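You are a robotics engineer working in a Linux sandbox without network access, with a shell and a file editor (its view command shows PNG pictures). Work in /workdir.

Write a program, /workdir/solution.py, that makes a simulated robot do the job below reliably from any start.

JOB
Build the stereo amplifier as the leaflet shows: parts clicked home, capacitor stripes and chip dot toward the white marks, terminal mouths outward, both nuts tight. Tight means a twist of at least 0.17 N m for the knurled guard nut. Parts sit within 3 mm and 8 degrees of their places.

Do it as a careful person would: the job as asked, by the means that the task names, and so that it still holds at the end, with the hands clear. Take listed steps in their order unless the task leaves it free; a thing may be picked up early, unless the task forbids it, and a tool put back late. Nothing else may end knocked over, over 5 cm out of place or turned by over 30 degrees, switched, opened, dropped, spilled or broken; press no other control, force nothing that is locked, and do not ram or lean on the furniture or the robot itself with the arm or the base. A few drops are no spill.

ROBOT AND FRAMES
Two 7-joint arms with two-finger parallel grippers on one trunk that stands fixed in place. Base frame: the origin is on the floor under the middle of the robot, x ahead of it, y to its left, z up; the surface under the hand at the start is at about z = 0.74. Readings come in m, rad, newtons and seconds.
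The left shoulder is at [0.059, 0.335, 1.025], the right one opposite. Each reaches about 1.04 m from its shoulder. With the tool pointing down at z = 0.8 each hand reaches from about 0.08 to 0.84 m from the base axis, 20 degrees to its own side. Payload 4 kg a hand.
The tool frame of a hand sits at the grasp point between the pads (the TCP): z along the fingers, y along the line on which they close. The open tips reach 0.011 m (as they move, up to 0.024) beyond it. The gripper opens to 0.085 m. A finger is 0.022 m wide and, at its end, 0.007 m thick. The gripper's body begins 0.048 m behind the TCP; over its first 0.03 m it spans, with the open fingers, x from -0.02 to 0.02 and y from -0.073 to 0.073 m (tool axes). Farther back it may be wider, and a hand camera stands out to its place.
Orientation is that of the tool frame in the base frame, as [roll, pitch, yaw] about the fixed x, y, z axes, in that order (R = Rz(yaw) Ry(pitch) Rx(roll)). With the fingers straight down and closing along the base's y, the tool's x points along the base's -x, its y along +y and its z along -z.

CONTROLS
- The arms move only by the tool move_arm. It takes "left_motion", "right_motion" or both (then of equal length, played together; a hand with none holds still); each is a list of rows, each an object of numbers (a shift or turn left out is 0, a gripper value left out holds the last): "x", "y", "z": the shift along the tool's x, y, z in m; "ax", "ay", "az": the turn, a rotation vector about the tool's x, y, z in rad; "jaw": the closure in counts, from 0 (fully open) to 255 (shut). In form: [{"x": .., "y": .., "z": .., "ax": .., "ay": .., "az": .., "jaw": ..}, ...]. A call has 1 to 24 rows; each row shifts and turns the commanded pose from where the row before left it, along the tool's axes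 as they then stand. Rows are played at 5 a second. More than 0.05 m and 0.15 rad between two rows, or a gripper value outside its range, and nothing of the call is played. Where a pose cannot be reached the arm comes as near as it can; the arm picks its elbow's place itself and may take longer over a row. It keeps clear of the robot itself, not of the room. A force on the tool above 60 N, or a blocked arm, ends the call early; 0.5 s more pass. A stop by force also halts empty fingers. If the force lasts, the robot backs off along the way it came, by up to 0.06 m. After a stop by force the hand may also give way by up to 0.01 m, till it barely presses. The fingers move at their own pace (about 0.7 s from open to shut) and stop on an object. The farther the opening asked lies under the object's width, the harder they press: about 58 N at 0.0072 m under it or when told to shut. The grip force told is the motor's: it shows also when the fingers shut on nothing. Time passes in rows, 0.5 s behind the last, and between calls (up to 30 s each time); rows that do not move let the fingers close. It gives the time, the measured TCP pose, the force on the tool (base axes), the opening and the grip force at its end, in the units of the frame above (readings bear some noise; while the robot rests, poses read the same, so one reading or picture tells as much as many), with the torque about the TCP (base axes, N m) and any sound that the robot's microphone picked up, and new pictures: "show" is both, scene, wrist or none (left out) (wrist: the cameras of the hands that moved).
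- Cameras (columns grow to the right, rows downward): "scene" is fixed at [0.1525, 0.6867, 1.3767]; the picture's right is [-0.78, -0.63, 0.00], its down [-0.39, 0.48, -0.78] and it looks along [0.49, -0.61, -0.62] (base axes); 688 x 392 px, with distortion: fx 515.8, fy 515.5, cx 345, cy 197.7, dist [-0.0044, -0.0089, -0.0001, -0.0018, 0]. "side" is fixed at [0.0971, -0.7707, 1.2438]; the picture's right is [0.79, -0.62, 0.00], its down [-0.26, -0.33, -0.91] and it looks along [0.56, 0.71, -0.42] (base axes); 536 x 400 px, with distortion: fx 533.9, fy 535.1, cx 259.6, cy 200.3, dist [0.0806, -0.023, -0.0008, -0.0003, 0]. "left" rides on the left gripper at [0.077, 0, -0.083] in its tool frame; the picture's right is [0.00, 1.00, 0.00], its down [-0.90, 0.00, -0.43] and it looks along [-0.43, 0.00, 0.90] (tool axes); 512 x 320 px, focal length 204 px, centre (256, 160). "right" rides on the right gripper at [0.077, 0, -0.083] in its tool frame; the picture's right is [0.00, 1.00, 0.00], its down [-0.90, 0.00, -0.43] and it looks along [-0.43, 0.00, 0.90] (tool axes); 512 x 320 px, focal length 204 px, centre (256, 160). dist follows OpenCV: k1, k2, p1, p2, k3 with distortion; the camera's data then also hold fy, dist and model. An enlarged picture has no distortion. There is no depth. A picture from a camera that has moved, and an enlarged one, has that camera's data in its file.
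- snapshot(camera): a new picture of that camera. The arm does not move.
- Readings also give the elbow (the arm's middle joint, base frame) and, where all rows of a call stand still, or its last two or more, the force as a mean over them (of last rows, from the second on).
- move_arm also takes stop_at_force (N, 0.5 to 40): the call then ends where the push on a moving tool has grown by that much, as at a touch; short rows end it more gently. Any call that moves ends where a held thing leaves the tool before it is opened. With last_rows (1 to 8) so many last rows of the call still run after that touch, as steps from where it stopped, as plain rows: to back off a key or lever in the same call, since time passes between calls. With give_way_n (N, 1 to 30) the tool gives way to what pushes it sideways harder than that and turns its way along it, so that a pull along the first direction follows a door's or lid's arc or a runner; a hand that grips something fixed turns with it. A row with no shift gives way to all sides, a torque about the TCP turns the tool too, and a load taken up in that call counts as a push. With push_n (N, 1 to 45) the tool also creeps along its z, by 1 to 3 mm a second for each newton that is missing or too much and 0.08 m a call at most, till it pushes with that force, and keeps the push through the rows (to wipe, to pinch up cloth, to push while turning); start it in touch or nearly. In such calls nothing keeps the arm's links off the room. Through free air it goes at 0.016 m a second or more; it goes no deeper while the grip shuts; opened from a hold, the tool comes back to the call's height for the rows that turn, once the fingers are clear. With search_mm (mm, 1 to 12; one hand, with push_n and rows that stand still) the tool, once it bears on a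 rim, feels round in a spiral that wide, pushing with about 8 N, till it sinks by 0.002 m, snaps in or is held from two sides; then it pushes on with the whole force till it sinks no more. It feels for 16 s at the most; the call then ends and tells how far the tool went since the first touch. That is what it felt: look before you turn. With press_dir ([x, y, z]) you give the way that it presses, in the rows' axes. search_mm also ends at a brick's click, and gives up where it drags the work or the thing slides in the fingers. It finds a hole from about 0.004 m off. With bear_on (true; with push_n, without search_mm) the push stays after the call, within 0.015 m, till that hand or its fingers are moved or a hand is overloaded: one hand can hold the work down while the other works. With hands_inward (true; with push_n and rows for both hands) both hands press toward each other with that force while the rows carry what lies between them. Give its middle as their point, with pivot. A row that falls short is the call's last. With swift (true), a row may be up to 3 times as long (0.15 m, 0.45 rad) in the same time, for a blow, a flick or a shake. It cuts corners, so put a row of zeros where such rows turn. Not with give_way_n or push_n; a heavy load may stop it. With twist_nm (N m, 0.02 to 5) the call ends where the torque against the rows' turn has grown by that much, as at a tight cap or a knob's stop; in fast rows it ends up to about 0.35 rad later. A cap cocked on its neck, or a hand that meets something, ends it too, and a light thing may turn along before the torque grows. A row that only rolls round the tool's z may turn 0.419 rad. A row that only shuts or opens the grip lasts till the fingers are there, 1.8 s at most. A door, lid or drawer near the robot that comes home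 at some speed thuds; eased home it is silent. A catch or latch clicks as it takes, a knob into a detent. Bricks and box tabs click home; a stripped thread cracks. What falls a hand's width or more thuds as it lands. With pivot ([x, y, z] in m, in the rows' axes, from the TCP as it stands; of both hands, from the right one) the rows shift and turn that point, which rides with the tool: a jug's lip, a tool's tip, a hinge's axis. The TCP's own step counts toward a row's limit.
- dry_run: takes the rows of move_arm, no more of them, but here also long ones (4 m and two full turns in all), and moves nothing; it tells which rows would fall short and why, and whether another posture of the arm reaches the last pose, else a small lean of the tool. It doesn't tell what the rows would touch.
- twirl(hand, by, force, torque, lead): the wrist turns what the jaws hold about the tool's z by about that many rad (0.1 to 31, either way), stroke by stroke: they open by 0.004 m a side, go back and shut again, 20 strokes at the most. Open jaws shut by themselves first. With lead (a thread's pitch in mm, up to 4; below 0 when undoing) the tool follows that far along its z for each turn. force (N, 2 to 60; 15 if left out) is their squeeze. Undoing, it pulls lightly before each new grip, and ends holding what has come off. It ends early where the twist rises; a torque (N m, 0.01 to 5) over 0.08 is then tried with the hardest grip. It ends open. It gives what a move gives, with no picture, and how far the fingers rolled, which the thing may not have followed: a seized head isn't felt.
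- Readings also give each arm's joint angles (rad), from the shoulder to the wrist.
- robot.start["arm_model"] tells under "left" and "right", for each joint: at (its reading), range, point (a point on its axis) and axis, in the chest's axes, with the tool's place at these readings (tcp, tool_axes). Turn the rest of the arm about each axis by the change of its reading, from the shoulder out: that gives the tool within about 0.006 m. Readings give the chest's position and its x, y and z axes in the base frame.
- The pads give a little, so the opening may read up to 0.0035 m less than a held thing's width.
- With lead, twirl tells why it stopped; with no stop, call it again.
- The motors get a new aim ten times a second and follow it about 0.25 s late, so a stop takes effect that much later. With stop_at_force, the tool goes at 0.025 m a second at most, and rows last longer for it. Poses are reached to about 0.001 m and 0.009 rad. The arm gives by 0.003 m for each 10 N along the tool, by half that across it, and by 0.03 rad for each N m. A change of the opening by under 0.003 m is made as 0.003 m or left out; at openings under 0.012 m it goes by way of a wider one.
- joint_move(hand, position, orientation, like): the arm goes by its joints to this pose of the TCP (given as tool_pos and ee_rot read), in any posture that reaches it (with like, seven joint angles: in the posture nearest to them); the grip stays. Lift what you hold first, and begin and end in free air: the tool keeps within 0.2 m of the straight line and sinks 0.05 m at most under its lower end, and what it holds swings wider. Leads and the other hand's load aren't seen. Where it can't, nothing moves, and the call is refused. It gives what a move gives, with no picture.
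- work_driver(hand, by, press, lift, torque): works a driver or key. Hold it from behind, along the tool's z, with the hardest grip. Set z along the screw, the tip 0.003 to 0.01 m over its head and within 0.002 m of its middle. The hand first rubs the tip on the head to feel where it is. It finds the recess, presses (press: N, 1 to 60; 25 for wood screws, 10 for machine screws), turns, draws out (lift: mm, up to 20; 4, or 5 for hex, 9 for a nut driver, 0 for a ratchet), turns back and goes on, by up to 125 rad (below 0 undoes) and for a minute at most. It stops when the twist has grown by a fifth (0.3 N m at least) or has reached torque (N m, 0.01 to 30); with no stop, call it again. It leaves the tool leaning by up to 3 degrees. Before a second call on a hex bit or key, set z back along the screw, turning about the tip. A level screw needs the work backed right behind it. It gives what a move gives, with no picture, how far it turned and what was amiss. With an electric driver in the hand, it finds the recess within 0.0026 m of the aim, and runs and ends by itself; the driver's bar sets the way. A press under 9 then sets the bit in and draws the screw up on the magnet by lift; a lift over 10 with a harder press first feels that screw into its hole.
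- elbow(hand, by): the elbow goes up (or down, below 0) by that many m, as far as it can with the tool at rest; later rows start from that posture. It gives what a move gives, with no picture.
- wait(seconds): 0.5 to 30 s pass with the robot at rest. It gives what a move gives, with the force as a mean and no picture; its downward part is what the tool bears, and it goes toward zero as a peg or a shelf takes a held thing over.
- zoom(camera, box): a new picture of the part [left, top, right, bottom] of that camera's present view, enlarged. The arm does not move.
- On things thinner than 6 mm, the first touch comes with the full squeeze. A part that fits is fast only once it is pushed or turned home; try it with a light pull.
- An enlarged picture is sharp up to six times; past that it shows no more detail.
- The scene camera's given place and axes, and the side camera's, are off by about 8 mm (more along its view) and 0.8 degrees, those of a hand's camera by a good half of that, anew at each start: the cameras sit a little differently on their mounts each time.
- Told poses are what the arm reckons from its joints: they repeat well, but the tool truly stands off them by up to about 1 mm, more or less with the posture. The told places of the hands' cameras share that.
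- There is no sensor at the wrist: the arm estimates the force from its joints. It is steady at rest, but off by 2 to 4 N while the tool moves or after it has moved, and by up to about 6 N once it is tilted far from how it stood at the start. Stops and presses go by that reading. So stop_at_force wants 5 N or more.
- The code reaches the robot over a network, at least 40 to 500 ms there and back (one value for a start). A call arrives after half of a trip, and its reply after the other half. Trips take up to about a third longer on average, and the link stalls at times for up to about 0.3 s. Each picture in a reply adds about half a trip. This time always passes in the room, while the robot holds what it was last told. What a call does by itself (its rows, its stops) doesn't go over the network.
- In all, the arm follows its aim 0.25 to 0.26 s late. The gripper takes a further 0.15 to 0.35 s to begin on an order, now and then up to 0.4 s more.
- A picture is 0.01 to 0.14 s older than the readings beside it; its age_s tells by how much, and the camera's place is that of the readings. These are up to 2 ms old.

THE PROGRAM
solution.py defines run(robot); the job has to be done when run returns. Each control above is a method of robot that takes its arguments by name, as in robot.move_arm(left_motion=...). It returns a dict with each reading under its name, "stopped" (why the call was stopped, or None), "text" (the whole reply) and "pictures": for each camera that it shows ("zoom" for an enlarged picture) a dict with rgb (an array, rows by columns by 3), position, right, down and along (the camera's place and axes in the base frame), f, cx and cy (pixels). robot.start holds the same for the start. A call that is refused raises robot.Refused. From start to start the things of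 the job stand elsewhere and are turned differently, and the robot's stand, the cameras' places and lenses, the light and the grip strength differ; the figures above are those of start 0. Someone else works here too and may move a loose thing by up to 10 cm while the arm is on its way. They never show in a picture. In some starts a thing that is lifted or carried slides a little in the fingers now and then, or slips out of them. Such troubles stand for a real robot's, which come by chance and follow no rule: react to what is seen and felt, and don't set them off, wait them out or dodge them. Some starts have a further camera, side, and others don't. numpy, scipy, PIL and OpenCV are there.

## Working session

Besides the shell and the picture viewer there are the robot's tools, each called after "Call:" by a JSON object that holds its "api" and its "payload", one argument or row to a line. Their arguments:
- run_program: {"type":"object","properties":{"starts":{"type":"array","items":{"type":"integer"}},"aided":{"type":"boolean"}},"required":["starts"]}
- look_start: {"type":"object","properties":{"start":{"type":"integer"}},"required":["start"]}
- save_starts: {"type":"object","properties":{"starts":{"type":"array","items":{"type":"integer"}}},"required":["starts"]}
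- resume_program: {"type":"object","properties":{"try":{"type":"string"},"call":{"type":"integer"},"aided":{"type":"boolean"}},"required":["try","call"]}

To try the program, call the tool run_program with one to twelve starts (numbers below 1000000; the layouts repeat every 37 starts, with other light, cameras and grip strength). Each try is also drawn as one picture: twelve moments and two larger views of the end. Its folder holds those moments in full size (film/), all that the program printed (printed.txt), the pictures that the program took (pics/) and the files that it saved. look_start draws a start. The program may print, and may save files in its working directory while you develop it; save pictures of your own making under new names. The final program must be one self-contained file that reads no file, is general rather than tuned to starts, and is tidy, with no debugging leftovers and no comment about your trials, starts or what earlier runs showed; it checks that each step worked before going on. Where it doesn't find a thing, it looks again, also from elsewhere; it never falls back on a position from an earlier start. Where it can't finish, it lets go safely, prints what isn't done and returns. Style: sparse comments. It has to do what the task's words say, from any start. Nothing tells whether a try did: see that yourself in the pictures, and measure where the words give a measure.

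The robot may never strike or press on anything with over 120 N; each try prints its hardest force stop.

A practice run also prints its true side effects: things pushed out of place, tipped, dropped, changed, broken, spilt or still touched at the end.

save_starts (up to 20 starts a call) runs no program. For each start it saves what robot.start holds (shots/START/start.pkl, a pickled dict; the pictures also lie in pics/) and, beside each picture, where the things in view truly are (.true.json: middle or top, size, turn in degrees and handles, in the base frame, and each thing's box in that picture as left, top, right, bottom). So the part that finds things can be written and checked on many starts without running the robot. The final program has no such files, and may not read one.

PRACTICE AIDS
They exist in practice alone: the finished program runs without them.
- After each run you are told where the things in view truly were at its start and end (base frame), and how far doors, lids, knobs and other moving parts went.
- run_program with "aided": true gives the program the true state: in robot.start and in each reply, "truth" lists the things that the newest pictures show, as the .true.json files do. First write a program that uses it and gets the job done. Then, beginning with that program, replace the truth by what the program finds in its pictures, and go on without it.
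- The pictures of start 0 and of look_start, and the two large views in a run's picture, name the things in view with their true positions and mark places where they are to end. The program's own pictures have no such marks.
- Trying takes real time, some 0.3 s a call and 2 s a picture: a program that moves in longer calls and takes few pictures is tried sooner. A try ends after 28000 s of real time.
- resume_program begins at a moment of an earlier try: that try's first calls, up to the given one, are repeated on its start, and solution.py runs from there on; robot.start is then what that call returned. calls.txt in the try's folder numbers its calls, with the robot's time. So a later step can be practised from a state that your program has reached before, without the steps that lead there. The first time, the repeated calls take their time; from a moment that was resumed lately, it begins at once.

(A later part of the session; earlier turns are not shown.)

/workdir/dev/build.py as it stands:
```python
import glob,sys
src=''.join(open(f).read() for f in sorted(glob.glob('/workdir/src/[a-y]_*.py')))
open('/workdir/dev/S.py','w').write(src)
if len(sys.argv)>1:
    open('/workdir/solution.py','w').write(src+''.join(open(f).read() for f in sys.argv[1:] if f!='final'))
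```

```bash
cd /workdir; cat src/h_workshop.py src/i_grasps.py
```

```text
# ---------------------------------------------------------------- looking about

def attitudes(leans, ways):
    """Turns of the tool: straight down, and leaning by some degrees in so many ways."""
    leans = [np.eye(3)] + [turn(heading(2 * np.pi * k / ways) * lean * DEG) for lean in leans for k in range(ways)]
    return np.array([lean @ spin(yaw * DEG) @ DOWN for lean in leans for yaw in range(0, 360, 15)])


ATTITUDES, FINE_ATTITUDES = attitudes((14, 28, 42), 8), attitudes((14, 28, 42, 54), 24)
SLANTS = [EZ] + [heading(a * DEG, 22 * DEG) for a in (180, 90, 270)]


class Workshop:
    """Both arms and what they know of the bench, in the board's frame."""

    def __init__(self, robot):
        self.robot = robot
        self.arms = [Arm(robot, hand) for hand in HANDS]
        self.active = None
        self.board, self.leaflet = HERE, frame(p=[0.2, 0.046, TABLE])
        self.bench = bare_bench(self.leaflet)
        self.clutter, self.cleared = np.zeros((2, *Relief.SIZE), np.uint8)
        self.things, self.references = [], []
        self.wary = True

    def relief(self, without=(), bare=False):
        """What the hands must keep clear of; while the bench isn't known, they keep high."""
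        relief = Relief(np.maximum(self.bench.heights, 0.09) if self.wary and not bare else self.bench.heights)
        relief.add(CHASSIS, self.board).add(BOARD, self.board)
        for thing in self.things:
            if thing not in without:
                thing.add_to(relief)
        return relief

    def park(self, arm):
        if arm.twist() > 1:
            arm.unwind(self.relief())
        arm.withdraw((0.27, 0.22, -0.02), self.relief())

    def take_turn(self, arm):
        """One arm works at a time; the other waits aside."""
        if self.active is not arm:
            self.park(self.arms[arm is self.arms[0]])
            self.active = arm

    def look(self, point, distance, width, dislike, arms=None, sights=(0, 17, 34)):
        """A picture of the point. dislike rates directions from the point to the camera."""
        relief, options = self.relief(), []
        screens = self.relief([t for t in self.things if not t.kind or np.linalg.norm(t.spot - point) < 0.025], bare=True)
        for sight, arm in itertools.product(sights, arms or self.arms):
            back = ATTITUDES @ heading(0, np.pi - sight * DEG)
            poses = frame(ATTITUDES, point + back * distance - ATTITUDES @ CAMERA[:3, 3])
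            strain = arm.strain(poses)
            hidden = ~screens.lets_see(point, point + back * distance)
            cost = (dislike(back) + 6 * np.maximum(strain - 0.25, 0) + 1.5 * np.arccos(-ATTITUDES[:, 2, 2].clip(-1, 1))
                    + 0.25 * np.abs(arm.posture(poses)[2] - arm.joints[6]) + 1.5 * (arm is not self.active) + 12 * hidden)
            options += [(cost[k], arm, poses[k]) for k in np.flatnonzero(strain < 0.9)]
        failures = 0
        for _, arm, pose in sorted(options, key=lambda option: option[0]):
            if relief.passes(pose, WIDE):
                self.take_turn(arm)
                try:
                    arm.travel(pose, relief, opening=WIDE)
                except OutOfReach:
                    failures += 1
                    if failures < 6:
                        continue
                    raise
                arm.rest()
                return arm.photo(point, width)
        raise OutOfReach("no place to look from")

    def look_down(self, point, slant=EZ, distance=0.3, width=0.44):
        return self.look(point, distance, width, lambda back: -25 * back @ slant, sights=(14,))

    def find_board(self):
        """Sets both arms' frames roughly on the board."""
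        level = 0.74 - TABLE
        for attempt in range(4):
            views = [arm.photo() for arm in self.arms]
            patches = [blue_patch(view, level) for view in views]
            found = [pose for pose, sides in patches if np.abs(sides / MM - BOARD_SIZE).max() < 30]
            if found:
                for arm in self.arms:
                    arm.agree(frame(p=-np.mean(found, 0)[:3, 3]))
                return views
            for arm in self.arms:
                spot = [0.42 + 0.05 * attempt, arm.side * (0.16 + 0.06 * attempt), 1.05]
                arm.follow(line(arm.aim, frame(DOWN, spot)))
        raise Stuck("the board isn't to be seen")

    def calibrate(self, arm):
        """Finds how the camera sits on the hand, and sets the arm's frame on the board."""
        self.take_turn(arm)
        arm.grip(0.04)
        arm.rest()
        finger_view = arm.photo(apply(arm.tool, [0, 0, 0.003]), 0.095)
        fingers = fit_fingers(finger_view, arm.camera)
        arm.mount = inverse(finger_view.told) @ finger_view.tool @ inverse(fingers.pose) @ finger_view.pose
        sightings = []
        for yaw, x, y in ((0, 0, 35), (0, 0, -35), (90, 0, 0), (180, 0, 0), (45, 0, 0), (135, 0, 0), (20, -20, 0)):
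            around = heading(np.pi + arm.side * yaw * DEG, 17 * DEG)
            spot = np.array([x, y, 0]) * MM
            view = self.look(spot, 0.27, 0.42 if 40 < yaw < 140 else 0.36, lambda back: -150 * back @ around, [arm], (17,))
            seen = fit_board(view, sightings[-1][1].pose if sightings else blue_patch(view, 0)[0])
            log('cal', arm.hand, yaw, seen.support); keep(view, f'cal_{arm.hand}_{len(sightings)}')
            if seen.support > 0.6:
                sightings.append((view, seen))
            if len(sightings) == 4:
                arm.mount, board, misses = solve_mount(sightings, finger_view, fingers, arm.mount)
                log('mount', fingers.support, gap(HERE, arm.mount) / np.repeat([MM, DEG], 3), 'board', gap(HERE, board) / np.repeat([MM, DEG], 3), misses.round(1))
                keep(finger_view, f'fin_{arm.hand}')
                return arm.agree(inverse(board))
        raise Trouble(f"the {arm.hand} camera couldn't be set on the board")

    def note_fixtures(self, views):
        """Finds the leaflet in the first views, and keeps pictures of the bare chassis."""
        seen = fit_leaflet(views)
        log('leaflet', seen.support, gap(HERE, seen.pose) / np.repeat([MM, DEG], 3))
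        if seen.support > 0.5:
            self.leaflet = seen.pose
            self.bench = bare_bench(self.leaflet)
        spots = np.array([[0.04, -0.01, 0], [0.04, 0.11, 0]])
        self.references = [(spot, self.look_down(spot)) for spot in spots]
        for _, view in self.references: keep(view, 'ref')

    def find_board_again(self):
        built = [thing for thing in self.things if thing.place is not None]
        for slant in SLANTS:
            self.wary = True
            guess, sides = blue_patch(self.look_down(self.board[:3, 3], slant, 0.34, 0.56), 0)
            guess = guess @ frame(p=EX * (BOARD_SIZE[0] * MM - sides[0]) / 2)  # the guard plate may hide its far side
            view = self.look_down(guess[:3, 3], slant, 0.27, 0.38)
            view.screens += [(thing.kind.shape, guess @ thing.place) for thing in built]
            seen = fit_board(view, guess)
            log('REFIND', keep(view, 'refind'), sides * 1e3, seen.support, gap(HERE, guess) / np.repeat([MM, DEG], 3), gap(HERE, seen.pose) / np.repeat([MM, DEG], 3))
            if seen.support > 0.55:
                board = frame(turn_onto(seen.pose[:3, 2], EZ) @ seen.pose[:3, :3], seen.pose[:3, 3] * [1, 1, 0])
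                if np.abs(apply(board, BOARD_RIM.hull) - apply(self.board, BOARD_RIM.hull)).max() > 1.5 * MM:
                    self.board = board
                for thing in built:
                    thing.see(thing.kind, self.board @ thing.place)
                self.wary = False
                return
        raise Stuck("the board isn't to be found again")

    def parts(self):
        parts = [(t.kind.shape, t.pose) for t in self.things if t.kind]
        return parts + [(shape, lifted(pose, -0.017)) for shape, pose in parts if shape.radius > 0.1]

    def known(self):
        return [(HOLDERS, HERE), (CHASSIS, self.board), (BOARD, self.board), (LEAFLET, self.leaflet), *self.parts()]

    def survey(self, slant, near=None):
        """Looks over the bench from above, or only near a point; gives the pictures."""
        x, y = np.meshgrid(np.arange(-0.3, 0.35, 0.01), np.arange(-0.52, 0.6, 0.01), indexing="ij")
        cells, views = np.stack([x, y, 0 * x + MAT + 0.006], -1), []
        unseen = np.abs((x - 0.01) / 0.33) ** 2.5 + np.abs((y - 0.03) / 0.53) ** 2.5 < 1
        if near is not None:
            unseen = np.hypot(x - near[0], y - near[1]) < 0.13
        unseen &= self.relief(bare=True).height(cells, 8) < MAT + MM
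        for side in (y < 0, y >= 0)[::1 if self.active is self.arms[1] else -1]:
            while True:
                gain = cv2.GaussianBlur((unseen & side).astype(np.float32), (0, 0), 6, borderType=cv2.BORDER_CONSTANT)
                nearby = np.linalg.norm(cells - self.active.tool[:3, 3], axis=2)
                i, j = np.unravel_index((gain * (unseen & side) / (0.6 + nearby)).argmax(), gain.shape)
                if gain[i, j] < 0.02 or not unseen[i, j]:
                    break
                unseen[max(i - 2, 0):i + 3, max(j - 2, 0):j + 3] = False
                with contextlib.suppress(OutOfReach):
                    views.append(self.look_down(cells[i, j], slant))
                    log('sv', cells[i, j], float(gain[i, j]), keep(views[-1], 'sv'))
                    self.note_patches(views[-1], odd_patches(views[-1], self.known()))
                    unseen[unseen] = ~views[-1].shows(cells[unseen], 14, self.known())
        self.wary = False
        return views

    def search_chassis(self):
        """Takes the first pictures of the chassis again, to see what has come to lie on it."""
        for spot, before in self.references:
            arm = self.arms[HANDS.index(before.hand)]
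            self.take_turn(arm)
            with contextlib.suppress(OutOfReach):
                arm.travel(self.board @ before.tool, self.relief(), opening=WIDE)
                arm.rest()
                view = arm.photo(apply(self.board, spot), 0.44)
                for patch in changed_patches(view, before, self.board, self.parts()):
                    log('changed', keep(view, 'again') if 0 else '', patch.points.mean(0) * 1e3, patch.width, patch.length, float(patch.tint))
                    self.note_thing(patch, 2.6 - 4 * min(patch.tint, 0.4) + (patch.width < 13))
                keep(view, 'again')

    def note_patches(self, view, patches):
        for patch in patches:
            spot = patch.points.mean(0)
            if patch.width > 65 and patch.tint > 0.3 or patch.cut and abs(spot[1] - 0.04) > 0.485 and patch.length > 60:
                self.note_clutter(patch.points)
            else:
                self.note_thing(patch, patch.cut + 2 * (patch.width < 19) + angle(view.pose[:3, 3] - spot, EZ))

    def note_thing(self, patch, doubt):
        thing = Thing(patch.points.mean(0), cv2.convexHull(patch.points[:, :2].astype(np.float32))[:, 0], doubt)
        twins = [t for t in self.things if not t.kind and np.linalg.norm((t.spot - thing.spot)[:2]) < 0.02]
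        if patch.length < 120 and all(doubt < twin.doubt for twin in twins):
            self.things = [t for t in self.things if t not in twins] + [thing]

    def look_closely(self, point, earlier, width=0.115):
        """A slanting close view, from another side than the earlier ones."""
        sides = [unit((view.pose[:3, 3] - point)[:2]) for view in earlier]

        def dislike(back):
            alike = sum(3 * np.maximum(unit(back[:, :2]) @ side + 0.4, 0) ** 2 for side in sides)
            return ((np.arccos(back[:, 2]) - 36 * DEG) / (11 * DEG)) ** 2 + alike

        return self.look(point, 0.2, width, dislike)

    def note_clutter(self, points, there=True):
        """Large things such as cloths are taken for steep heaps. Where a part has been recognised there is none."""
        cells = self.bench.cells(points)
        if there:
            self.clutter[cells[:, 0], cells[:, 1]] = 1
            self.clutter = cv2.morphologyEx(self.clutter, cv2.MORPH_CLOSE, np.ones((9, 9)))
        else:
            self.cleared |= cv2.dilate(cv2.fillConvexPoly(0 * self.cleared, cv2.convexHull(cells[:, ::-1].copy()), 1), disc(13))
        if there or (self.clutter & self.cleared).any():
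            self.clutter &= 1 - self.cleared
            depth = cv2.distanceTransform(self.clutter, cv2.DIST_L2, 3) * MM
            heap = np.where(depth > 0, TABLE + np.minimum(0.025 + 2 * depth, 0.115), TABLE)
            self.bench = Relief(np.maximum(bare_bench(self.leaflet).heights, heap).astype(np.float32))

    def missing(self):
        return [kind for kind in KIT if sum(thing.kind is kind for thing in self.things) < len(kind.places)]

    def loose(self, kinds=KIT):
        return [thing for thing in self.things if thing.kind in kinds and thing.place is None]

    def screens(self, near, without=None):
        """The board, the chassis and the parts that may hide something near a point."""
        parts = [t for t in self.things if t.kind and t is not without and np.linalg.norm(t.spot - near) < 0.13]
        return [(BOARD, self.board), (CHASSIS, self.board)] + [(t.kind.shape, t.pose) for t in parts]

    def guesses(self, views, spot, tilted):
        floors = floors_round(spot, self.relief([thing for thing in self.things if thing.place is None], bare=True))
        found = recognise(views, spot, floors, [kind for kind in self.missing() if kind is not PLATE], tilted, self.screens(spot))
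        spots = np.array([thing.spot for thing in self.things if thing.kind] + [EZ])
        return [g for g in found if np.linalg.norm(spots - apply(g.pose, g.kind.shape.middle), axis=1).min() > 0.01]

    def examine(self, thing):
        """Looks at a thing from several sides; it stays on the list only if it is a missing part."""
        views, spot = [], thing.spot
        try:
            while len(views) < 4:
                views.append(self.look_closely(spot, views))
                guesses = self.guesses(views, spot, False)
                if len(views) > 1 and not (guesses and convincing(guesses[0])):
                    guesses = sorted(guesses + self.guesses(views, spot, True), key=lambda guess: -guess.merit)
                best = guesses[0] if guesses else Guess(None, None, 0, -1)
                log('exam', spot * 1e3, keep(views[-1], 'close'), best.kind and best.kind.name, best.support, best.merit, guesses and lead(guesses))
                if len(views) > 1 and convincing(best) and lead(guesses) > (15, 10, 4)[len(views) - 2]:
                    self.note_clutter(apply(best.pose, best.kind.shape.hull), False)
                    return thing.see(best.kind, best.pose)
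                if len(views) > 1 and best.merit < (0, 15, 15)[len(views) - 2]:
                    break
                if convincing(best):
                    spot = apply(best.pose, best.kind.shape.middle)
        except OutOfReach:
            pass
        self.things.remove(thing)

    def examine_all(self, done):
        """Examines things, the likeliest and nearest first, till no part is missing; done collects their spots."""
        while set(self.missing()) - {PLATE} and not all(thing.kind for thing in self.things):
            spots = np.array([thing.spot for thing in self.things if thing.kind] + [EZ])
            thing = min((thing for thing in self.things if not thing.kind),
                        key=lambda t: max(t.doubt, 0.9) + 1.5 * np.linalg.norm(t.spot - self.active.tool[:3, 3])
                        + 4 * (np.linalg.norm((spots - t.spot)[:, :2], axis=1).min() < 0.03))
            if any(np.linalg.norm(thing.spot - spot) < 0.008 for spot in done):
                self.things.remove(thing)
            else:
                done.append(thing.spot)
                self.examine(thing)
        self.things = [thing for thing in self.things if thing.kind]

    def find_plate(self, slant, near):
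        """The guard plate is too long for a close look. It comes on rails behind the board."""
        spots = [(0.135, 0.046), (0.05, 0.3), (0.05, -0.22), (-0.17, 0.2), (-0.17, -0.12)] if near is None else [near[:2]]
        for spot in spots:
            with contextlib.suppress(OutOfReach):
                pose, sides = orange_patch(self.look_down(np.r_[spot, -0.01], slant, 0.33, 0.6), -0.01)
                log('orange', pose[:3, 3] * 1e3, sides * 1e3)
                if sides[1] > 0.13:
                    across = pose[:3, 0] * np.sign(pose[0, 0] or 1)
                    views = [self.look_down(pose[:3, 3], unit(EZ - lean * across), 0.28, 0.4) for lean in (-0.1, 0.55)]
                    seen = fit_plate(views)
                    log('plate', seen.support, gap(HERE, seen.pose) / np.repeat([MM, DEG], 3), [keep(view, 'plate') for view in views])
                    if seen.support > 0.6:
                        return self.things.append(Thing(None).see(PLATE, seen.pose))

    def gather(self, kinds, slants, near=None):
        """Searches till no part of these kinds is missing; all over the bench, or only near a point."""
        for slant in slants:
            if PLATE in kinds and PLATE in self.missing():
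                self.find_plate(slant, near)
            if not set(kinds) & set(self.missing()) - {PLATE}:
                continue
            log('search', [k.name for k in self.missing()], near)
            first, done = self.wary, []
            views = self.survey(slant, near)
            self.examine_all(done)
            by_chassis = near is None or np.linalg.norm(near - apply(self.board, CHASSIS.middle)) < 0.3
            if set(kinds) & set(self.missing()) and by_chassis and not first:
                self.search_chassis()
                self.examine_all(done)
            if self.missing():
                for view in views:
                    self.note_patches(view, odd_patches(view, self.known()))
                self.examine_all(done)


# ---------------------------------------------------------------- how to hold a part

SLACK = 7 * MM
Grasps = namedtuple("Grasps", "turns widths spots costs")
Move = namedtuple("Move", "cost arm grasp hold width start end")


@functools.lru_cache(None)
def grasps_of(kind):
    """Ways to hold a kind: the tool's turns in the part's frame, and for each some places of the TCP with their costs."""
    rows = []
    for side, tilt in itertools.product(kind.sides, np.arange(0, 360, 10) * DEG):
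        size, closing = np.r_[side.section, side.top - side.bottom], np.eye(3)[side.axis]
        middle = EZ * (side.top + side.bottom) / 2
        patch = np.stack(np.meshgrid(*(np.linspace(-s, s, int(s / 0.4) + 1) for s in size * (1 - closing) / 2)), -1).reshape(-1, 3)
        ahead = turn(closing * tilt) @ (EX if side.axis == 2 else -EZ)
        across = np.cross(closing, ahead)
        x, z = patch @ across, patch @ ahead
        steps = np.arange(-8, 9) * max(1.5, np.ptp(x) / 16) if kind.folds or abs(ahead[2]) < 0.999 else np.zeros(17)
        offset, depth = (a.ravel() for a in np.meshgrid(steps, z.min() + np.arange(3, 24) * (1 if np.ptp(z) > 14 else 0.7)))
        inset = np.minimum(FINGER / MM - np.abs(x - offset[:, None]), depth[:, None] - z)
        touch = np.clip(inset, 0, 1)
        touch /= touch.sum(1, keepdims=True) + 1e-9
        spread = np.sqrt(np.maximum(touch @ (x * x + z * z) - (touch @ x) ** 2 - (touch @ z) ** 2, 1e-3))
        tips = middle + offset[:, None] * across + depth[:, None] * ahead
        costs = (7 / spread + 5 / inset.max(1).clip(0.01, 8) + 0.04 * np.abs(touch @ x - offset) + 0.03 * np.abs(touch @ x)
                 + 0.05 * np.maximum(depth - z.min() - 14, 0))
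        lowest = tips[:, 2] - FINGER / MM * abs(across[2]) - 38 * max(ahead[2], 0)
        costs[(costs > 11) | (lowest < side.floor) | (depth - (kind.shape.hull / MM - middle).dot(ahead).min() > 36)] = np.inf
        width = size[side.axis] * MM
        for sense in (1, -1):
            rows.append((np.c_[sense * across, sense * closing, ahead], width, tips * MM - ahead * tip_depth(width), costs))
    return Grasps(*(np.array(column) for column in zip(*rows)))


class Stand:
    """What it costs each arm to use each grasp on a part that stands in one of some poses.

    shunned lists arms with the tool poses in which they had trouble.
    """

    def __init__(self, arms, kind, poses, relief, shunned, lean=65 * DEG, lean_cost=1.0):
        grasps = self.grasps = grasps_of(kind)
        self.arms, self.poses = arms, poses
        self.costs = np.full((len(arms), *grasps.costs.shape), np.inf, np.float32)
        self.choice = np.zeros(self.costs.shape, np.uint8)
        for k, pose in enumerate(poses):
            tools = pose @ frame(grasps.turns, grasps.spots.mean(1))
            leans, skews = np.arccos(-tools[:, 2, 2].clip(-1, 1)), np.abs(tools[:, 2, 1])
            strains = np.array([np.maximum(arm.strain(tools), arm.strain(shifted(tools, EZ * 0.05))) for arm in arms])
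            efforts = 5 * np.maximum(strains - 0.3, 0) ** 2 + 0.3 * strains + lean_cost * leans ** 2 + 2 * skews
            for arm, tool in shunned:
                near = np.linalg.norm(tools[:, :3, 3] - tool[:3, 3], axis=1) < 0.035
                efforts[arms.index(arm)] += 2.5 * near * ((tools[:, :3, :3] * tool[:3, :3]).sum((1, 2)) > 2.8)
            efforts[(strains > 0.92) | (leans > lean + 0.01) | (skews > 0.6)] = np.inf
            for g in np.flatnonzero(np.isfinite(efforts).any(0)):
                worth = np.isfinite(grasps.costs[g]) & (efforts[:, g, None] < self.costs[:, g]).any(0)
                worth[worth] = relief.admits(tools[g, :3, :3], apply(pose, grasps.spots[g, worth]), grasps.widths[g] + SLACK)
                better = worth & (efforts[:, g, None] < self.costs[:, g])
                self.costs[:, g] = np.where(better, efforts[:, g, None], self.costs[:, g])
                self.choice[:, g][better] = k
        self.usable = np.isfinite(self.costs).any((0, 2))

    def move_to(self, other):
        """The best way to take the part from here to there."""
        shared = np.flatnonzero(self.usable & other.usable)
        if not len(shared):
            return Move(np.inf, *[None] * 6)
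        costs = self.costs[:, shared] + other.costs[:, shared] + self.grasps.costs[shared]
        a, g, m = np.unravel_index(costs.argmin(), costs.shape)
        cost, g = costs[a, g, m], shared[g]
        return Move(cost, self.arms[a], (a, g), frame(self.grasps.turns[g], self.grasps.spots[g, m]), self.grasps.widths[g],
                    self.poses[self.choice[a, g, m]], other.poses[other.choice[a, g, m]])


def views_of(kind, pose):
    """The poses that tell the same of a part; a round one is first spun till its x is level."""
    if not kind.folds:
        pose = pose @ frame(spin(np.arctan2(-pose[2, 0], pose[2, 1])))
        return pose @ kind.twins[::2 if abs(pose[2, 2]) > 0.8 else 12]
    return pose @ kind.twins


def resting(kind, R, spot):
    return frame(R, spot - [*(R @ kind.shape.middle)[:2], (kind.shape.hull @ R[2]).min()])


def free_spots(arms, relief, near):
    """Level places with room round them to put a part down on, the best first."""
    x, y = np.meshgrid(np.arange(-0.26, 0.13, 0.01), np.arange(-0.42, 0.45, 0.01), indexing="ij")
    spots = np.stack([x, y, 0 * x], -1).reshape(-1, 3)
    spots[:, 2] = relief.height(spots)
    ring = heading(np.arange(16) * np.pi / 8, np.full(16, np.pi / 2)).T
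    level = (np.abs(relief.height(spots[:, None] + 0.035 * ring) - spots[:, 2:]).max(1) < MM) & (spots[:, 2] < MAT + MM)
    spots = spots[level & (relief.height(spots, 30) < spots[:, 2] + MM)]
    crowding = sum(np.mean(relief.height(spots[:, None] + r * ring, 14) > spots[:, 2:] + 0.01, 1) for r in (0.05, 0.075, 0.1))
    spans = np.array([np.abs(np.linalg.norm((spots - arm.shoulder)[:, :2], axis=1) - 0.53) for arm in arms])
    costs = 1.5 * crowding + 8 * spans.min(0) + 5 * spans.max(0) + np.linalg.norm(spots - near, axis=1)
    while np.isfinite(costs).any():
        spot = spots[costs.argmin()]
        costs[np.linalg.norm(spots - spot, axis=1) < 0.09] = np.inf
        yield spot


def plan(arms, kind, pose, place, relief, shunned):
    """The next move toward the place, if any, and whether it ends there or on the bench, for a new grasp."""
    detour = 3.5
    here = Stand(arms, kind, views_of(kind, pose), relief, shunned)
    there = Stand(arms, kind, views_of(kind, lifted(place, kind.short)), relief, shunned, kind.lean, 3.0)
    direct = here.move_to(there)
    best, total = direct, direct.cost
    rests = kind.turns(kind.ups, 30 * DEG) if here.usable.any() and there.usable.any() else []
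    for k, spot in enumerate(free_spots(arms, relief, pose[:3, 3]) if rests else ()):
        if total < 2 * grasps_of(kind).costs.min() + detour + 2 + 6 * k or k > 3:
            break
        stages = [Stand(arms, kind, views_of(kind, resting(kind, R, spot)), relief, shunned) for R in rests]
        onward = np.array([stage.move_to(there).cost for stage in stages])
        moves = [here.move_to(stage) for stage in stages]
        for stage, move, rest in zip(stages, moves, onward):
            if np.isfinite(move.cost) and not np.isfinite(rest):
                rest = detour + min([stage.move_to(stages[j]).cost + onward[j] for j in np.argsort(onward)[:12]])
            if move.cost + detour + rest < total:
                best, total = move, move.cost + detour + rest
    return (best if np.isfinite(total) else None), best is direct


def pressing_poses(arms, top, relief, shift=0 * EZ):
    """Arms, and poses in which their shut finger tips touch the top of a part and can go on by the shift; the best first."""
    corners = np.c_[oblong(22, 14) * MM, np.full(4, tip_depth(SHUT))] @ np.swapaxes(FINE_ATTITUDES, 1, 2)
    lowest = corners[..., 2:] < corners[..., 2:].min(1, keepdims=True) + 0.5 * MM
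    poses = frame(FINE_ATTITUDES, top - (corners * lowest).sum(1) / lowest.sum(1))
    options = []
    for arm in arms:
        strain = np.maximum(arm.strain(poses), arm.strain(shifted(poses, shift)))
        costs = strain.clip(0.3) + 4 * np.arccos(-poses[:, 2, 2].clip(-1, 1)) + 0.05 * np.abs(arm.posture(poses)[2] - arm.joints[6])
        options += [(costs[k] + 0.2 * (arm is not arms[0]), arm, poses[k]) for k in np.flatnonzero(strain < 0.9)]
    for _, arm, pose in sorted(options, key=lambda option: option[0]):
        if relief.admits(pose[:3, :3], pose[:3, 3] - EZ * 2 * MM + np.outer((0, 0.5, 1), shift), SHUT).all():
            yield arm, pose


def ways_out(kind, pose, relief):
    """Shifts that take a part into the open and toward the board without meeting anything, the best first."""
    hull, ring = apply(pose, kind.shape.hull), heading(np.arange(24) * np.pi / 12, np.full(24, np.pi / 2)).T

    def cost(shift):
        met = (relief.height(hull + shift * np.linspace(0.2, 1, 8)[:, None, None]) > hull[:, 2] + MM).mean()
        round_it = relief.height(hull.mean(0) + shift + ring * np.array([0.025, 0.045, 0.07])[:, None, None])
        return met + np.clip(round_it - hull[:, 2].min(), 0, 0.03).mean() + 0.04 * np.linalg.norm(hull.mean(0) + shift + 0.1 * EX)

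    return sorted(ring * 0.04, key=cost)
```

```bash
cd /workdir; cat src/j_assembly.py; cat dev/t_log.py dev/t_exp.py
```

```text
# ---------------------------------------------------------------- taking a part and putting it in

class Errand:
    """One move of one part by one hand. held is the part's pose in the tool's frame."""

    def __init__(self, shop, thing, move):
        self.shop, self.thing, self.move = shop, thing, move
        self.arm, self.kind, self.held = move.arm, thing.kind, inverse(move.hold)
        self.opening, self.window = move.width + SLACK, min(0.075 + 2.2 * thing.kind.shape.radius, 0.4)
        self.taken = self.carrying = False
        self.snaps = shop.snaps()

    def middle(self):
        return apply(self.arm.tool @ self.held, self.kind.shape.middle)

    def clicked(self):
        return self.shop.snaps() > self.snaps

    def sight(self, pose):
        """The part's pose as the hand above it sees it, and the way from it to the camera."""
        kind, spot = self.kind, self.thing.spot
        self.arm.rest()
        view, screens, best = self.arm.photo(spot, self.window), self.shop.screens(spot, self.thing), None
        for shift in [0 * EZ] + [4 * MM * heading(a * DEG) for a in range(0, 360, 60)]:
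            prior = held_loosely(shifted(pose, shift), np.eye(3), (3, 3, 0.25), (0.3, 0.3, 4))
            seen = rated([view], kind, prior[0], (3, 2, 1, 0.6, 0.5), prior, screens)
            best = seen if best is None or seen.merit > best.merit else best
            if convincing(best) and best.support > 0.78:
                break
        view.held, view.name = pose, kind.name
        log('sight', keep(view, 'sight'), best.support, best.merit, (best.pose[:3, 3] - pose[:3, 3]) * 1e3, gap(pose, best.pose)[3:] / DEG)
        if best.support < (0.62 if best.merit > 5 else 0.8):
            raise Gone(f"the {kind.name} isn't where it was")
        return kind.twin_near(best.pose, pose), view.pose[:3, 3] - spot

    def reach_round(self, pose, ray):
        """Lowers the fingers beside the part. Where they come near the ground, they feel for it and so correct the pose."""
        arm, move = self.arm, self.move
        fingers = apply(move.start @ move.hold, hand_points(round(self.opening / MM))[0])
        room, grasp = self.shop.relief([self.thing]).room(fingers, 0), pose @ move.hold
        depth = room + 2.5 * MM if room < 3 * MM else 0
        arm.settle(lifted(grasp, 0.03), 0.8 * MM)
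        if arm.feel_down(grasp[2, 3] - depth, 7) > depth + 3 * MM:
            raise Blocked(f"the fingers met something beside the {self.kind.name}")
        log('down', room * 1e3, (arm.tool[:3, 3] - grasp[:3, 3]) * 1e3, arm.force)
        if depth:
            arm.follow([lifted(arm.aim, grasp[2, 3] - depth - arm.aim[2, 3])] * 2)
            ground = arm.tool[2, 3] - grasp[2, 3] + room
            log('ground', ground * 1e3, arm.force)
            if ground > -1.5 * MM:
                return shifted(pose, ray / ray[2] * ground)
        return pose

    def pick(self):
        shop, arm, move, middle = self.shop, self.arm, self.move, self.kind.shape.middle
        shop.take_turn(arm)
        pose = lifted(move.start, self.thing.error)
        arm.travel(lifted(pose @ move.hold, 0.05), shop.relief(), opening=self.opening, onward=0.053)
        pose = self.reach_round(*self.sight(pose))
        arm.settle(pose @ move.hold, 0.5 * MM)
        self.held = shifted(self.held, (apply(inverse(arm.tool) @ pose, middle) - apply(self.held, middle)) * [1, 0, 1])
        arm.grip(move.width - 9 * MM)
        log('grip', arm.opening * 1e3, move.width * 1e3, arm.force, gap(pose @ move.hold, arm.tool)[:3] * 1e3, arm.reply[arm.hand + '_grasp_force'])
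        if not -3.6 * MM < arm.opening - move.width < 1.6 * MM:
            raise Gone(f"the fingers didn't close on the {self.kind.name} as they should")
        arm.holding, self.taken, self.carrying = arm.opening, True, True
        arm.rise(0.045)
        arm.rest()
        self.see_hold(arm.photo(self.middle(), self.window), 0.3)

    def see_hold(self, view, play):
        """Measures how the part sits between the pads. It may have slid down or swung since it was last seen."""
        kind, pose, closing = self.kind, view.tool @ self.held, view.tool[:3, 1]
        middle, down = apply(pose, kind.shape.middle), unit(closing * closing[2] - EZ)
        axes, screens, fits = np.c_[np.cross(closing, down), closing, down], self.shop.screens(middle, self.thing), []
        for slide, swing in ((0, 0), (2, 0), (4, 0), (6.5, 0), (9, 0), *itertools.product((0, 3), (-8, 8, -17, 17))):
            Q = turn(closing * swing * DEG)
            start = frame(Q, middle - Q @ middle + down * slide * MM) @ pose
            prior = held_loosely(start, axes, (0.7 * play, 0.25, 1.5 if slide else play), (0.3, 2 if swing else 0.4, 0.3))
            seen = fit([view], kind.shape, start, (2, 1.2, 0.8, 0.5), prior, screens)
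            fits.append((seen.support - 0.06 * bool(fits) - 0.004 * (slide + abs(swing)), seen.pose))
            if fits[0][0] > 0.8:
                break
        new = inverse(view.tool) @ kind.twin_near(max(fits, key=lambda f: f[0])[1], pose)
        view.held, view.name = self.held, kind.name
        log('hand', keep(view, 'hand'), fits[0][0], max(f[0] for f in fits), int(np.argmax([f[0] for f in fits])), (apply(new, kind.shape.middle) - apply(self.held, kind.shape.middle)) * 1e3, (self.held[:3, :3] @ gap(self.held, new)[3:] / DEG)[1], self.arm.opening * 1e3)
        self.held = new

    def carry(self, pose, height):
        """Brings the part so high over a pose."""
        shape = self.kind.shape
        load = apply(self.held, np.vstack([shape.hull[::3], shape.edge[::8]]))
        self.arm.travel(lifted(pose, height) @ inverse(self.held), self.shop.relief([self.thing]), load, onward=height + 0.004)
        self.arm.rest()

    def let_go(self, pose):
        self.arm.grip(self.opening)
        self.thing.see(self.kind, pose)
        self.carrying = False
        self.arm.rise(0.05)

    def put_down(self, pose):
        arm = self.arm
        self.carry(pose, 0.03)
        self.see_hold(arm.photo(self.middle(), self.window), 0.15)
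        goal = pose @ inverse(self.held)
        arm.follow(line(arm.aim, lifted(goal, 0.025)))
        height = arm.feel_down(goal[2, 3] - 4 * MM) - 4 * MM
        log('put', (arm.tool[:3, 3] - goal[:3, 3]) * 1e3, arm.force)
        if height > 6 * MM and pose is not self.move.start:
            raise Blocked(f"something lies where the {self.kind.name} was to be put down")
        self.let_go(arm.tool @ self.held)

    def see_board(self, view, screens):
        """The board's pose as this view has it, with the arm's error in that posture."""
        board, best = self.shop.board, None
        ring = [view.pose[:3, :3] @ heading(a * DEG) for a in range(0, 360, 60)]
        for shift in [0 * EZ] + [way * far * MM for far in (2.5, 5) for way in ring]:
            start = shifted(board, shift)
            seen = fit([view], BOARD, start, (2.5, 1.5, 0.8, 0.5), (start, stiffness(MM, 0.1 * DEG)), screens[2:])
            best = seen if best is None or seen.support > best.support + 0.01 else best
            if best.support > 0.72:
                break
        point = view.onto_level(view.size / 2, 0)
        log('board', best.support, len(best.matches[0][0].points), (apply(best.pose @ inverse(board), point) - point) * 1e3, gap(board, best.pose)[3:] / DEG, np.linalg.norm(shift) * 1e3)
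        if best.support < 0.5:
            raise Shifted("the board isn't where it was")
        return best.pose

    def line_up(self, seat, rim):
        """Brings the part over its seat; gives the tool's pose for when it is home."""
        self.carry(self.shop.board @ seat, rim + 0.009)
        middle = self.middle()
        view = self.arm.photo(middle - EZ * (rim / 2 + 0.008), self.window + 0.04 + rim)
        self.see_hold(view, 0.15)
        board = self.see_board(view, self.shop.screens(middle, self.thing) + [(self.kind.shape, view.tool @ self.held)])
        return board @ seat @ inverse(self.held)

    def insert(self, place):
        """Sets the part into its place as far as the fingers' hold can push it; gives how high it then stood."""
        arm, kind = self.arm, self.kind
        seat = kind.twin_near(place, inverse(self.shop.board) @ self.move.end)
        rim = kind.rim - place[2, 3]
        entered = rim - max(1.2 * MM, rim / 4)
        for attempt in range(3):
            goal = self.line_up(seat, rim)
            arm.settle(lifted(goal, rim + 2.5 * MM))
            height = arm.feel_down(goal[2, 3] - 4 * MM) - 4 * MM
            log('touch', (arm.tool[:3, 3] - goal[:3, 3]) * 1e3, 'rim', rim * 1e3, arm.force)
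            sunk = height < entered
            if height > (entered if kind.push or kind is NUT else 2.5 * MM) and not self.clicked():
                found = "two sides" in arm.push(10, search_mm=3)["text"]
                arm.ease_off()
                height = arm.feel_down(goal[2, 3] - 4 * MM) - 4 * MM
                sunk = height < entered or (found or attempt == 2) and height < rim + MM < 6 * MM
                log('searched', sunk, (arm.tool[:3, 3] - goal[:3, 3]) * 1e3)
            if kind.push and not self.clicked():
                arm.push(min(kind.push, 14))
                if kind.push > 14 and not self.clicked():
                    arm.push(kind.push)
                arm.ease_off()
            log('pushed', self.clicked(), (arm.tool[:3, 3] - goal[:3, 3]) * 1e3)
            if (sunk and (kind is not NUT or self.screw(attempt == 2))) or self.clicked():
                self.let_go(self.shop.board @ seat)
                return height
            arm.rise(goal[2, 3] + rim + 0.009 - arm.tool[2, 3])
        raise Trouble(f"the {kind.name} doesn't go in")

    def screw(self, for_good):
        """Turns the nut down till it is tight. One that jams early or doesn't take is undone, to be set on anew."""
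        arm, turned = self.arm, 0.0
        arm.push(6)
        for _ in range(6):
            turned += arm.twirl(25)
            if "torque" in (arm.reply["stopped"] or ""):
                break
        else:
            turned = 0.0
        if turned > 22:
            return True
        if for_good:
            self.shop.doubts.append("a nut didn't come tight")
            return True
        for _ in range(6):
            if arm.twirl(-25) == 0 or arm.opening < self.move.width + 2 * MM:
                break
        if abs(arm.opening - self.move.width) > 3.6 * MM:
            raise Gone("the nut didn't come off in the hand")
        arm.holding = arm.opening
        return False

    def inspect(self, place):
        """Looks whether the part stands in its place, from a second side if in doubt; gives how high it stands."""
        shop, kind, seat = self.shop, self.kind, self.shop.board @ place
        spot, window, views = apply(seat, kind.shape.middle), self.window + 0.04, []
        while len(views) < 2:
            if views or shop.active.opening < 5 * MM:
                views.append(shop.look_closely(spot, views, window))
            else:
                shop.active.rest()
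                views.append(shop.active.photo(spot, window))
            views[-1].correct(shop.board @ inverse(self.see_board(views[-1], shop.screens(spot))))
            seen = guess_in_place(views, kind, seat, shop.screens(spot, self.thing))
            aside, tilt = np.linalg.norm((seen.pose - seat)[:2, 3]), np.linalg.norm(gap(seat, seen.pose)[3:])
            straight = aside < 1.5 * MM + 0.004 * tilt and tilt < kind.wobble
            views[-1].held, views[-1].name = seen.pose, kind.name
            log('seated', keep(views[-1], 'seated'), seen.support, seen.merit, (seen.pose - seat)[:3, 3] * 1e3, gap(seat, seen.pose)[3:] / DEG, straight)
            if straight and seen.support > 0.68:
                break
        if seen.support < 0.42:
            raise Gone(f"the {kind.name} isn't to be seen in its place")
        if not straight and seen.support > 0.55:
            self.thing.see(kind, seen.pose)
            raise Trouble(f"the {kind.name} sits askew")
        return (seen.pose - seat)[2, 3]

    def press_home(self, place):
        """Presses on the part's top with shut fingers; tells whether it is home."""
        kind = self.kind
        arm, pose = self.shop.poise(apply(self.shop.board @ place, EZ * kind.shape.high[2]), self.thing)
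        arm.feel_down(pose[2, 3] - 3 * MM)
        log('press', arm.hand, (arm.tool[:3, 3] - pose[:3, 3]) * 1e3)
        for force in (20, 33, 45) if kind.push else (10,):
            if not self.clicked():
                arm.push(force)
        if kind.push and not self.clicked():
            arm.play([lifted(arm.aim, -k * MM) for k in (1, 2, 3, 4, 4, 4)])
            log('  extra', arm.force, extra(arm.reply))
        arm.ease_off()
        height = arm.tool[2, 3] - pose[2, 3]
        log('pressed', self.clicked(), (arm.tool[:3, 3] - pose[:3, 3]) * 1e3)
        arm.rise(0.04)
        return self.clicked() if kind.push else height < 2.5 * MM

    def build_in(self, place):
        """Tells whether the part is home."""
        height = self.insert(place)
        if self.clicked() or self.kind is NUT:
            return True
        self.inspect(place)
        if not self.kind.push and height < 2.5 * MM or self.press_home(place):
            return True
        height = self.inspect(place)
        self.thing.see(self.kind, lifted(self.shop.board @ place, height))
        return False


# ---------------------------------------------------------------- the whole job

def persist(step, *arguments):
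    for _ in range(2):
        with contextlib.suppress(Trouble):
            return step(*arguments)
        log('TROUBLE in', step.__name__)
    return step(*arguments)


class Assembly(Workshop):

    def __init__(self, robot):
        super().__init__(robot)
        self.errand = self.thing = None
        self.shunned, self.doubts = [], []

    def snaps(self):
        return sum(arm.snaps for arm in self.arms)

    def poise(self, top, thing, shift=0 * EZ):
        """Brings shut fingers over the top of a part; gives the arm and the pose in which they touch it."""
        arms = sorted(self.arms, key=lambda arm: arm is not self.active)
        for arm, pose in itertools.islice(pressing_poses(arms, top, self.relief([thing]), shift), 0, 24, 4):
            self.take_turn(arm)
            with contextlib.suppress(OutOfReach):
                arm.travel(lifted(pose, 0.03), self.relief(), opening=SHUT, onward=0.035)
                arm.settle(lifted(pose, 0.012), 0.6 * MM)
                return arm, pose
        raise OutOfReach(f"the fingers can't get at the {thing.kind.name}")

    def draw_out(self, thing):
        """Draws a part that no grasp fits into the open, under the finger tips."""
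        top = np.r_[thing.spot[:2], apply(thing.pose, thing.kind.shape.hull)[:, 2].max()]
        for shift in ways_out(thing.kind, thing.true_pose, self.relief([thing]))[:8]:
            with contextlib.suppress(OutOfReach):
                log('DRAG', thing.kind.name, thing.spot * 1e3, shift * 1e3)
                arm, pose = self.poise(top, thing, shift)
                arm.feel_down(pose[2, 3] - 8 * MM)
                arm.push(6, shift)
                arm.ease_off()
                raise Gone(f"the {thing.kind.name} has been drawn out")
        raise Gone(f"the fingers can't get at the {thing.kind.name}")

    def next_move(self, kind, place):
        """Plans an errand for a loose part of the kind; tells whether it ends in the place."""
        self.gather([kind], SLANTS)
        things = sorted(self.loose([kind]), key=lambda thing: np.linalg.norm(thing.spot - self.active.tool[:3, 3]))
        if not things:
            raise Stuck(f"no {kind.name} is to be found")
        for self.thing in things:
            move, last = plan(self.arms, kind, self.thing.true_pose, self.board @ place, self.relief([self.thing]), self.shunned)
            if move:
                log('== PLAN', kind.name, move.arm.hand, *(round(float(np.sign(T[2, 0]) * angle(T[:3, 2], -EZ) / DEG)) for T in (move.start @ move.hold, move.end @ move.hold)), float(move.cost), last, self.thing.spot * 1e3, move.end[:3, 3] * 1e3)
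                self.errand = Errand(self, self.thing, move)
                return last
        self.draw_out(self.thing)

    def recover(self, trouble):
        """Frees the hand, and looks again at what the trouble has put in doubt."""
        arm, errand, thing = self.active, self.errand, self.thing
        arm.give_way()
        near = thing.spot if thing and isinstance(trouble, Gone) and not (errand and errand.carrying) else arm.tool[:3, 3]
        if errand and (arm.holding or not errand.taken):
            self.shunned.append((errand.arm, (errand.move.end if errand.taken else errand.move.start) @ errand.move.hold))
        if arm.holding:
            arm.rise(0.03)
            errand.put_down(errand.move.start)
        elif arm.tool[2, 3] < 0.12:
            arm.grip(max(arm.opening, errand.opening if errand else 0))
            arm.rise(0.05)
        lost = [thing] if isinstance(trouble, Gone) or errand and errand.carrying else []
        if isinstance(trouble, Blocked):
            lost += [t for t in self.loose() if np.linalg.norm((t.spot - near)[:2]) < 0.12]
        self.things = [t for t in self.things if t.kind and t not in lost]
        self.errand = self.thing = None
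        if isinstance(trouble, (Shifted, Blocked)):
            self.find_board_again()
        self.gather([t.kind for t in lost if t], SLANTS[:2], near)

    def build_in(self, kind, place):
        """Works at one part till it is home."""
        trouble, unheard = None, 0
        for _ in range(20):
            try:
                if trouble:
                    self.recover(trouble)
                trouble = self.errand = self.thing = None
                last = self.next_move(kind, place)
                self.errand.pick()
                if not last:
                    self.errand.put_down(self.errand.move.end)
                    continue
                home = self.errand.build_in(place)
                unheard += not home
                if home or unheard > 2:
                    self.doubts += [f"the {kind.name} may not be fully home"] * (not home)
                    self.thing.place, self.shunned = place, []
                    return
            except Trouble as error:
                log('TROUBLE', type(error).__name__, error, self.active.tool[:3, 3] * 1e3)
                trouble = error
        raise Stuck(f"the {kind.name} couldn't be put in: {trouble}")

    def prepare(self):
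        views = self.find_board()
        for arm, view in zip(self.arms, views):
            persist(self.calibrate, arm)
            view.told = arm.agreed @ view.told
            arm.placed(view)
        persist(self.note_fixtures, views)
        persist(self.gather, KIT, SLANTS[:2])

    def clear_off(self):
        """Sets down what a hand still holds, and takes both hands away."""
        for arm in self.arms:
            with contextlib.suppress(Trouble):
                if arm.holding:
                    arm.feel_down(TABLE)
                    arm.grip(arm.opening + SLACK)
                if arm.tool[2, 3] < 0.12:
                    arm.rise(0.05)
            with contextlib.suppress(Trouble):
                self.park(arm)


def run(robot):
    assembly = Assembly(robot)
    steps = [(kind, place) for kind in KIT for place in kind.places]
    try:
        assembly.prepare()
        while steps:
            assembly.build_in(*steps[0])
            steps.pop(0)
    except (Stuck, Trouble, robot.Refused) as reason:
        print(f"Stopped: {reason}. Not put in:", ", ".join(kind.name for kind, _ in steps))
    for doubt in assembly.doubts:
        print("Not done for sure:", doubt)
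    assembly.clear_off()


import pickle, time, collections, traceback, resource
np.set_printoptions(precision=1, suppress=True, linewidth=220)
_n = collections.Counter(); _t0 = time.time(); _calls = [0]
def log(*a):
    with open('log.txt', 'a') as f: print(f'[{time.time()-_t0:.0f}]', *(f'{x:.2f}' if isinstance(x, float) else x for x in a), file=f)
def _vd(v): return {k: x for k, x in v.__dict__.items() if k in ('rgb','f','centre','size','told','pose','hand','opening','tool','held','name')}
def keep(v, n):
    _n[n] += 1; n = f'{n}_{_n[n]:03d}'
    pickle.dump(_vd(v), open(n + '.pkl', 'wb')); return n
def extra(reply):
    return ' | '.join(l for l in reply['text'].split('\n') if not re.match(r'\s*(left_|right_|time_s|chest|(left|right) joints allow)', l))[:400].replace('the force on the tool changed by as much as was asked; the commanded pose now lies on the row\'s line, as far along as the tool got', 'touch')
def checkpoint(w, name):
    d = dict(things=[{**t.__dict__, 'kind': t.kind.name} for t in w.things if t.kind], leaflet=w.leaflet, board=w.board, clutter=np.packbits(w.clutter), active=w.active.hand,
             references=[(s, _vd(v)) for s, v in w.references] if name == 'p0' else None,
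             arms=[{k: v for k, v in a.__dict__.items() if k not in ('robot', 'reply')} for a in w.arms])
    pickle.dump(d, open(name + '.ck', 'wb')); log('CKPT', name, 'time', w.active.reply['time_s'], 'cpu', time.process_time(), 'MB', resource.getrusage(0).ru_maxrss // 1024)
def restore(robot, path):
    d = pickle.load(open(path, 'rb')); w = Assembly.__new__(Assembly); w.robot = robot; w.arms = []
    for s in d['arms']:
        a = Arm.__new__(Arm); a.__dict__.update(s); a.robot = robot; w.arms.append(a)
    w.active = w.arms[HANDS.index(d['active'])]; w.leaflet = d['leaflet']; w.board = d['board']; w.bench = bare_bench(w.leaflet); w.wary = False
    w.cleared = np.zeros(Relief.SIZE, np.uint8); w.clutter = np.unpackbits(d['clutter'])[:Relief.SIZE.prod()].reshape(Relief.SIZE); w.note_clutter(NOTHING)
    w.things, w.references, w.shunned, w.doubts, w.errand, w.thing = [], [], [], [], None, None
    for s, vd in pickle.load(open(re.sub(r'p\d+\.ck', 'p0.ck', path), 'rb'))['references']:
        v = View.__new__(View); v.__dict__.update(vd); v.screens = [(hand_screen(v.opening), v.tool)]; w.references.append((s, v))
    for s in d['things']:
        t = Thing(None); t.__dict__.update(s); t.kind = [k for k in KIT if k.name == s['kind']][0]; w.things.append(t)
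    for a in w.arms: a.rest()
    return w
def build(w, skip=0, stop=99):
    todo = [(k, p) for k in KIT for p in k.places]
    for n, (kind, place) in list(enumerate(todo))[skip:stop]:
        w.build_in(kind, place); checkpoint(w, f'p{n + 1}')
def finish(w):
    log('DOUBTS', w.doubts); print('doubts', w.doubts); w.clear_off(); log('END')

def run(robot):
    w = Assembly(robot)
    try:
        w.prepare(); checkpoint(w, 'p0')
        build(w)
    except Exception:
        log('CRASH', traceback.format_exc()); print(traceback.format_exc()[-200:])
    finish(w)
```

```bash
cd /workdir/dev; python3 build.py t_log.py t_exp.py; python3 lint.py; cat lg.sh
```

```text
unused globals ['_calls', 'restore', 'run']
unused methods []
unused attrs []
long lines [932, 1012, 1527, 1552, 1604, 1673, 1710, 1918, 1950, 1973, 2012, 2094, 2188, 2280, 2281, 2286, 2288, 2291, 2296, 2297] lines 2319
#!/bin/bash
# lg.sh RUN [egrep pattern to keep]
grep -v -E '^\[[0-9]+\] (cal|sv|mount|exam|CHECKPOINT) ' /workdir/runs/$1/log.txt | grep -E "${2:-.}" | sed -E 's/^\[[0-9]+\] //; s/ +/ /g; s/\[ /[/g; s/ \]/]/g; s/(sight|hand|seated)_//' | cut -c1-${3:-170}
```

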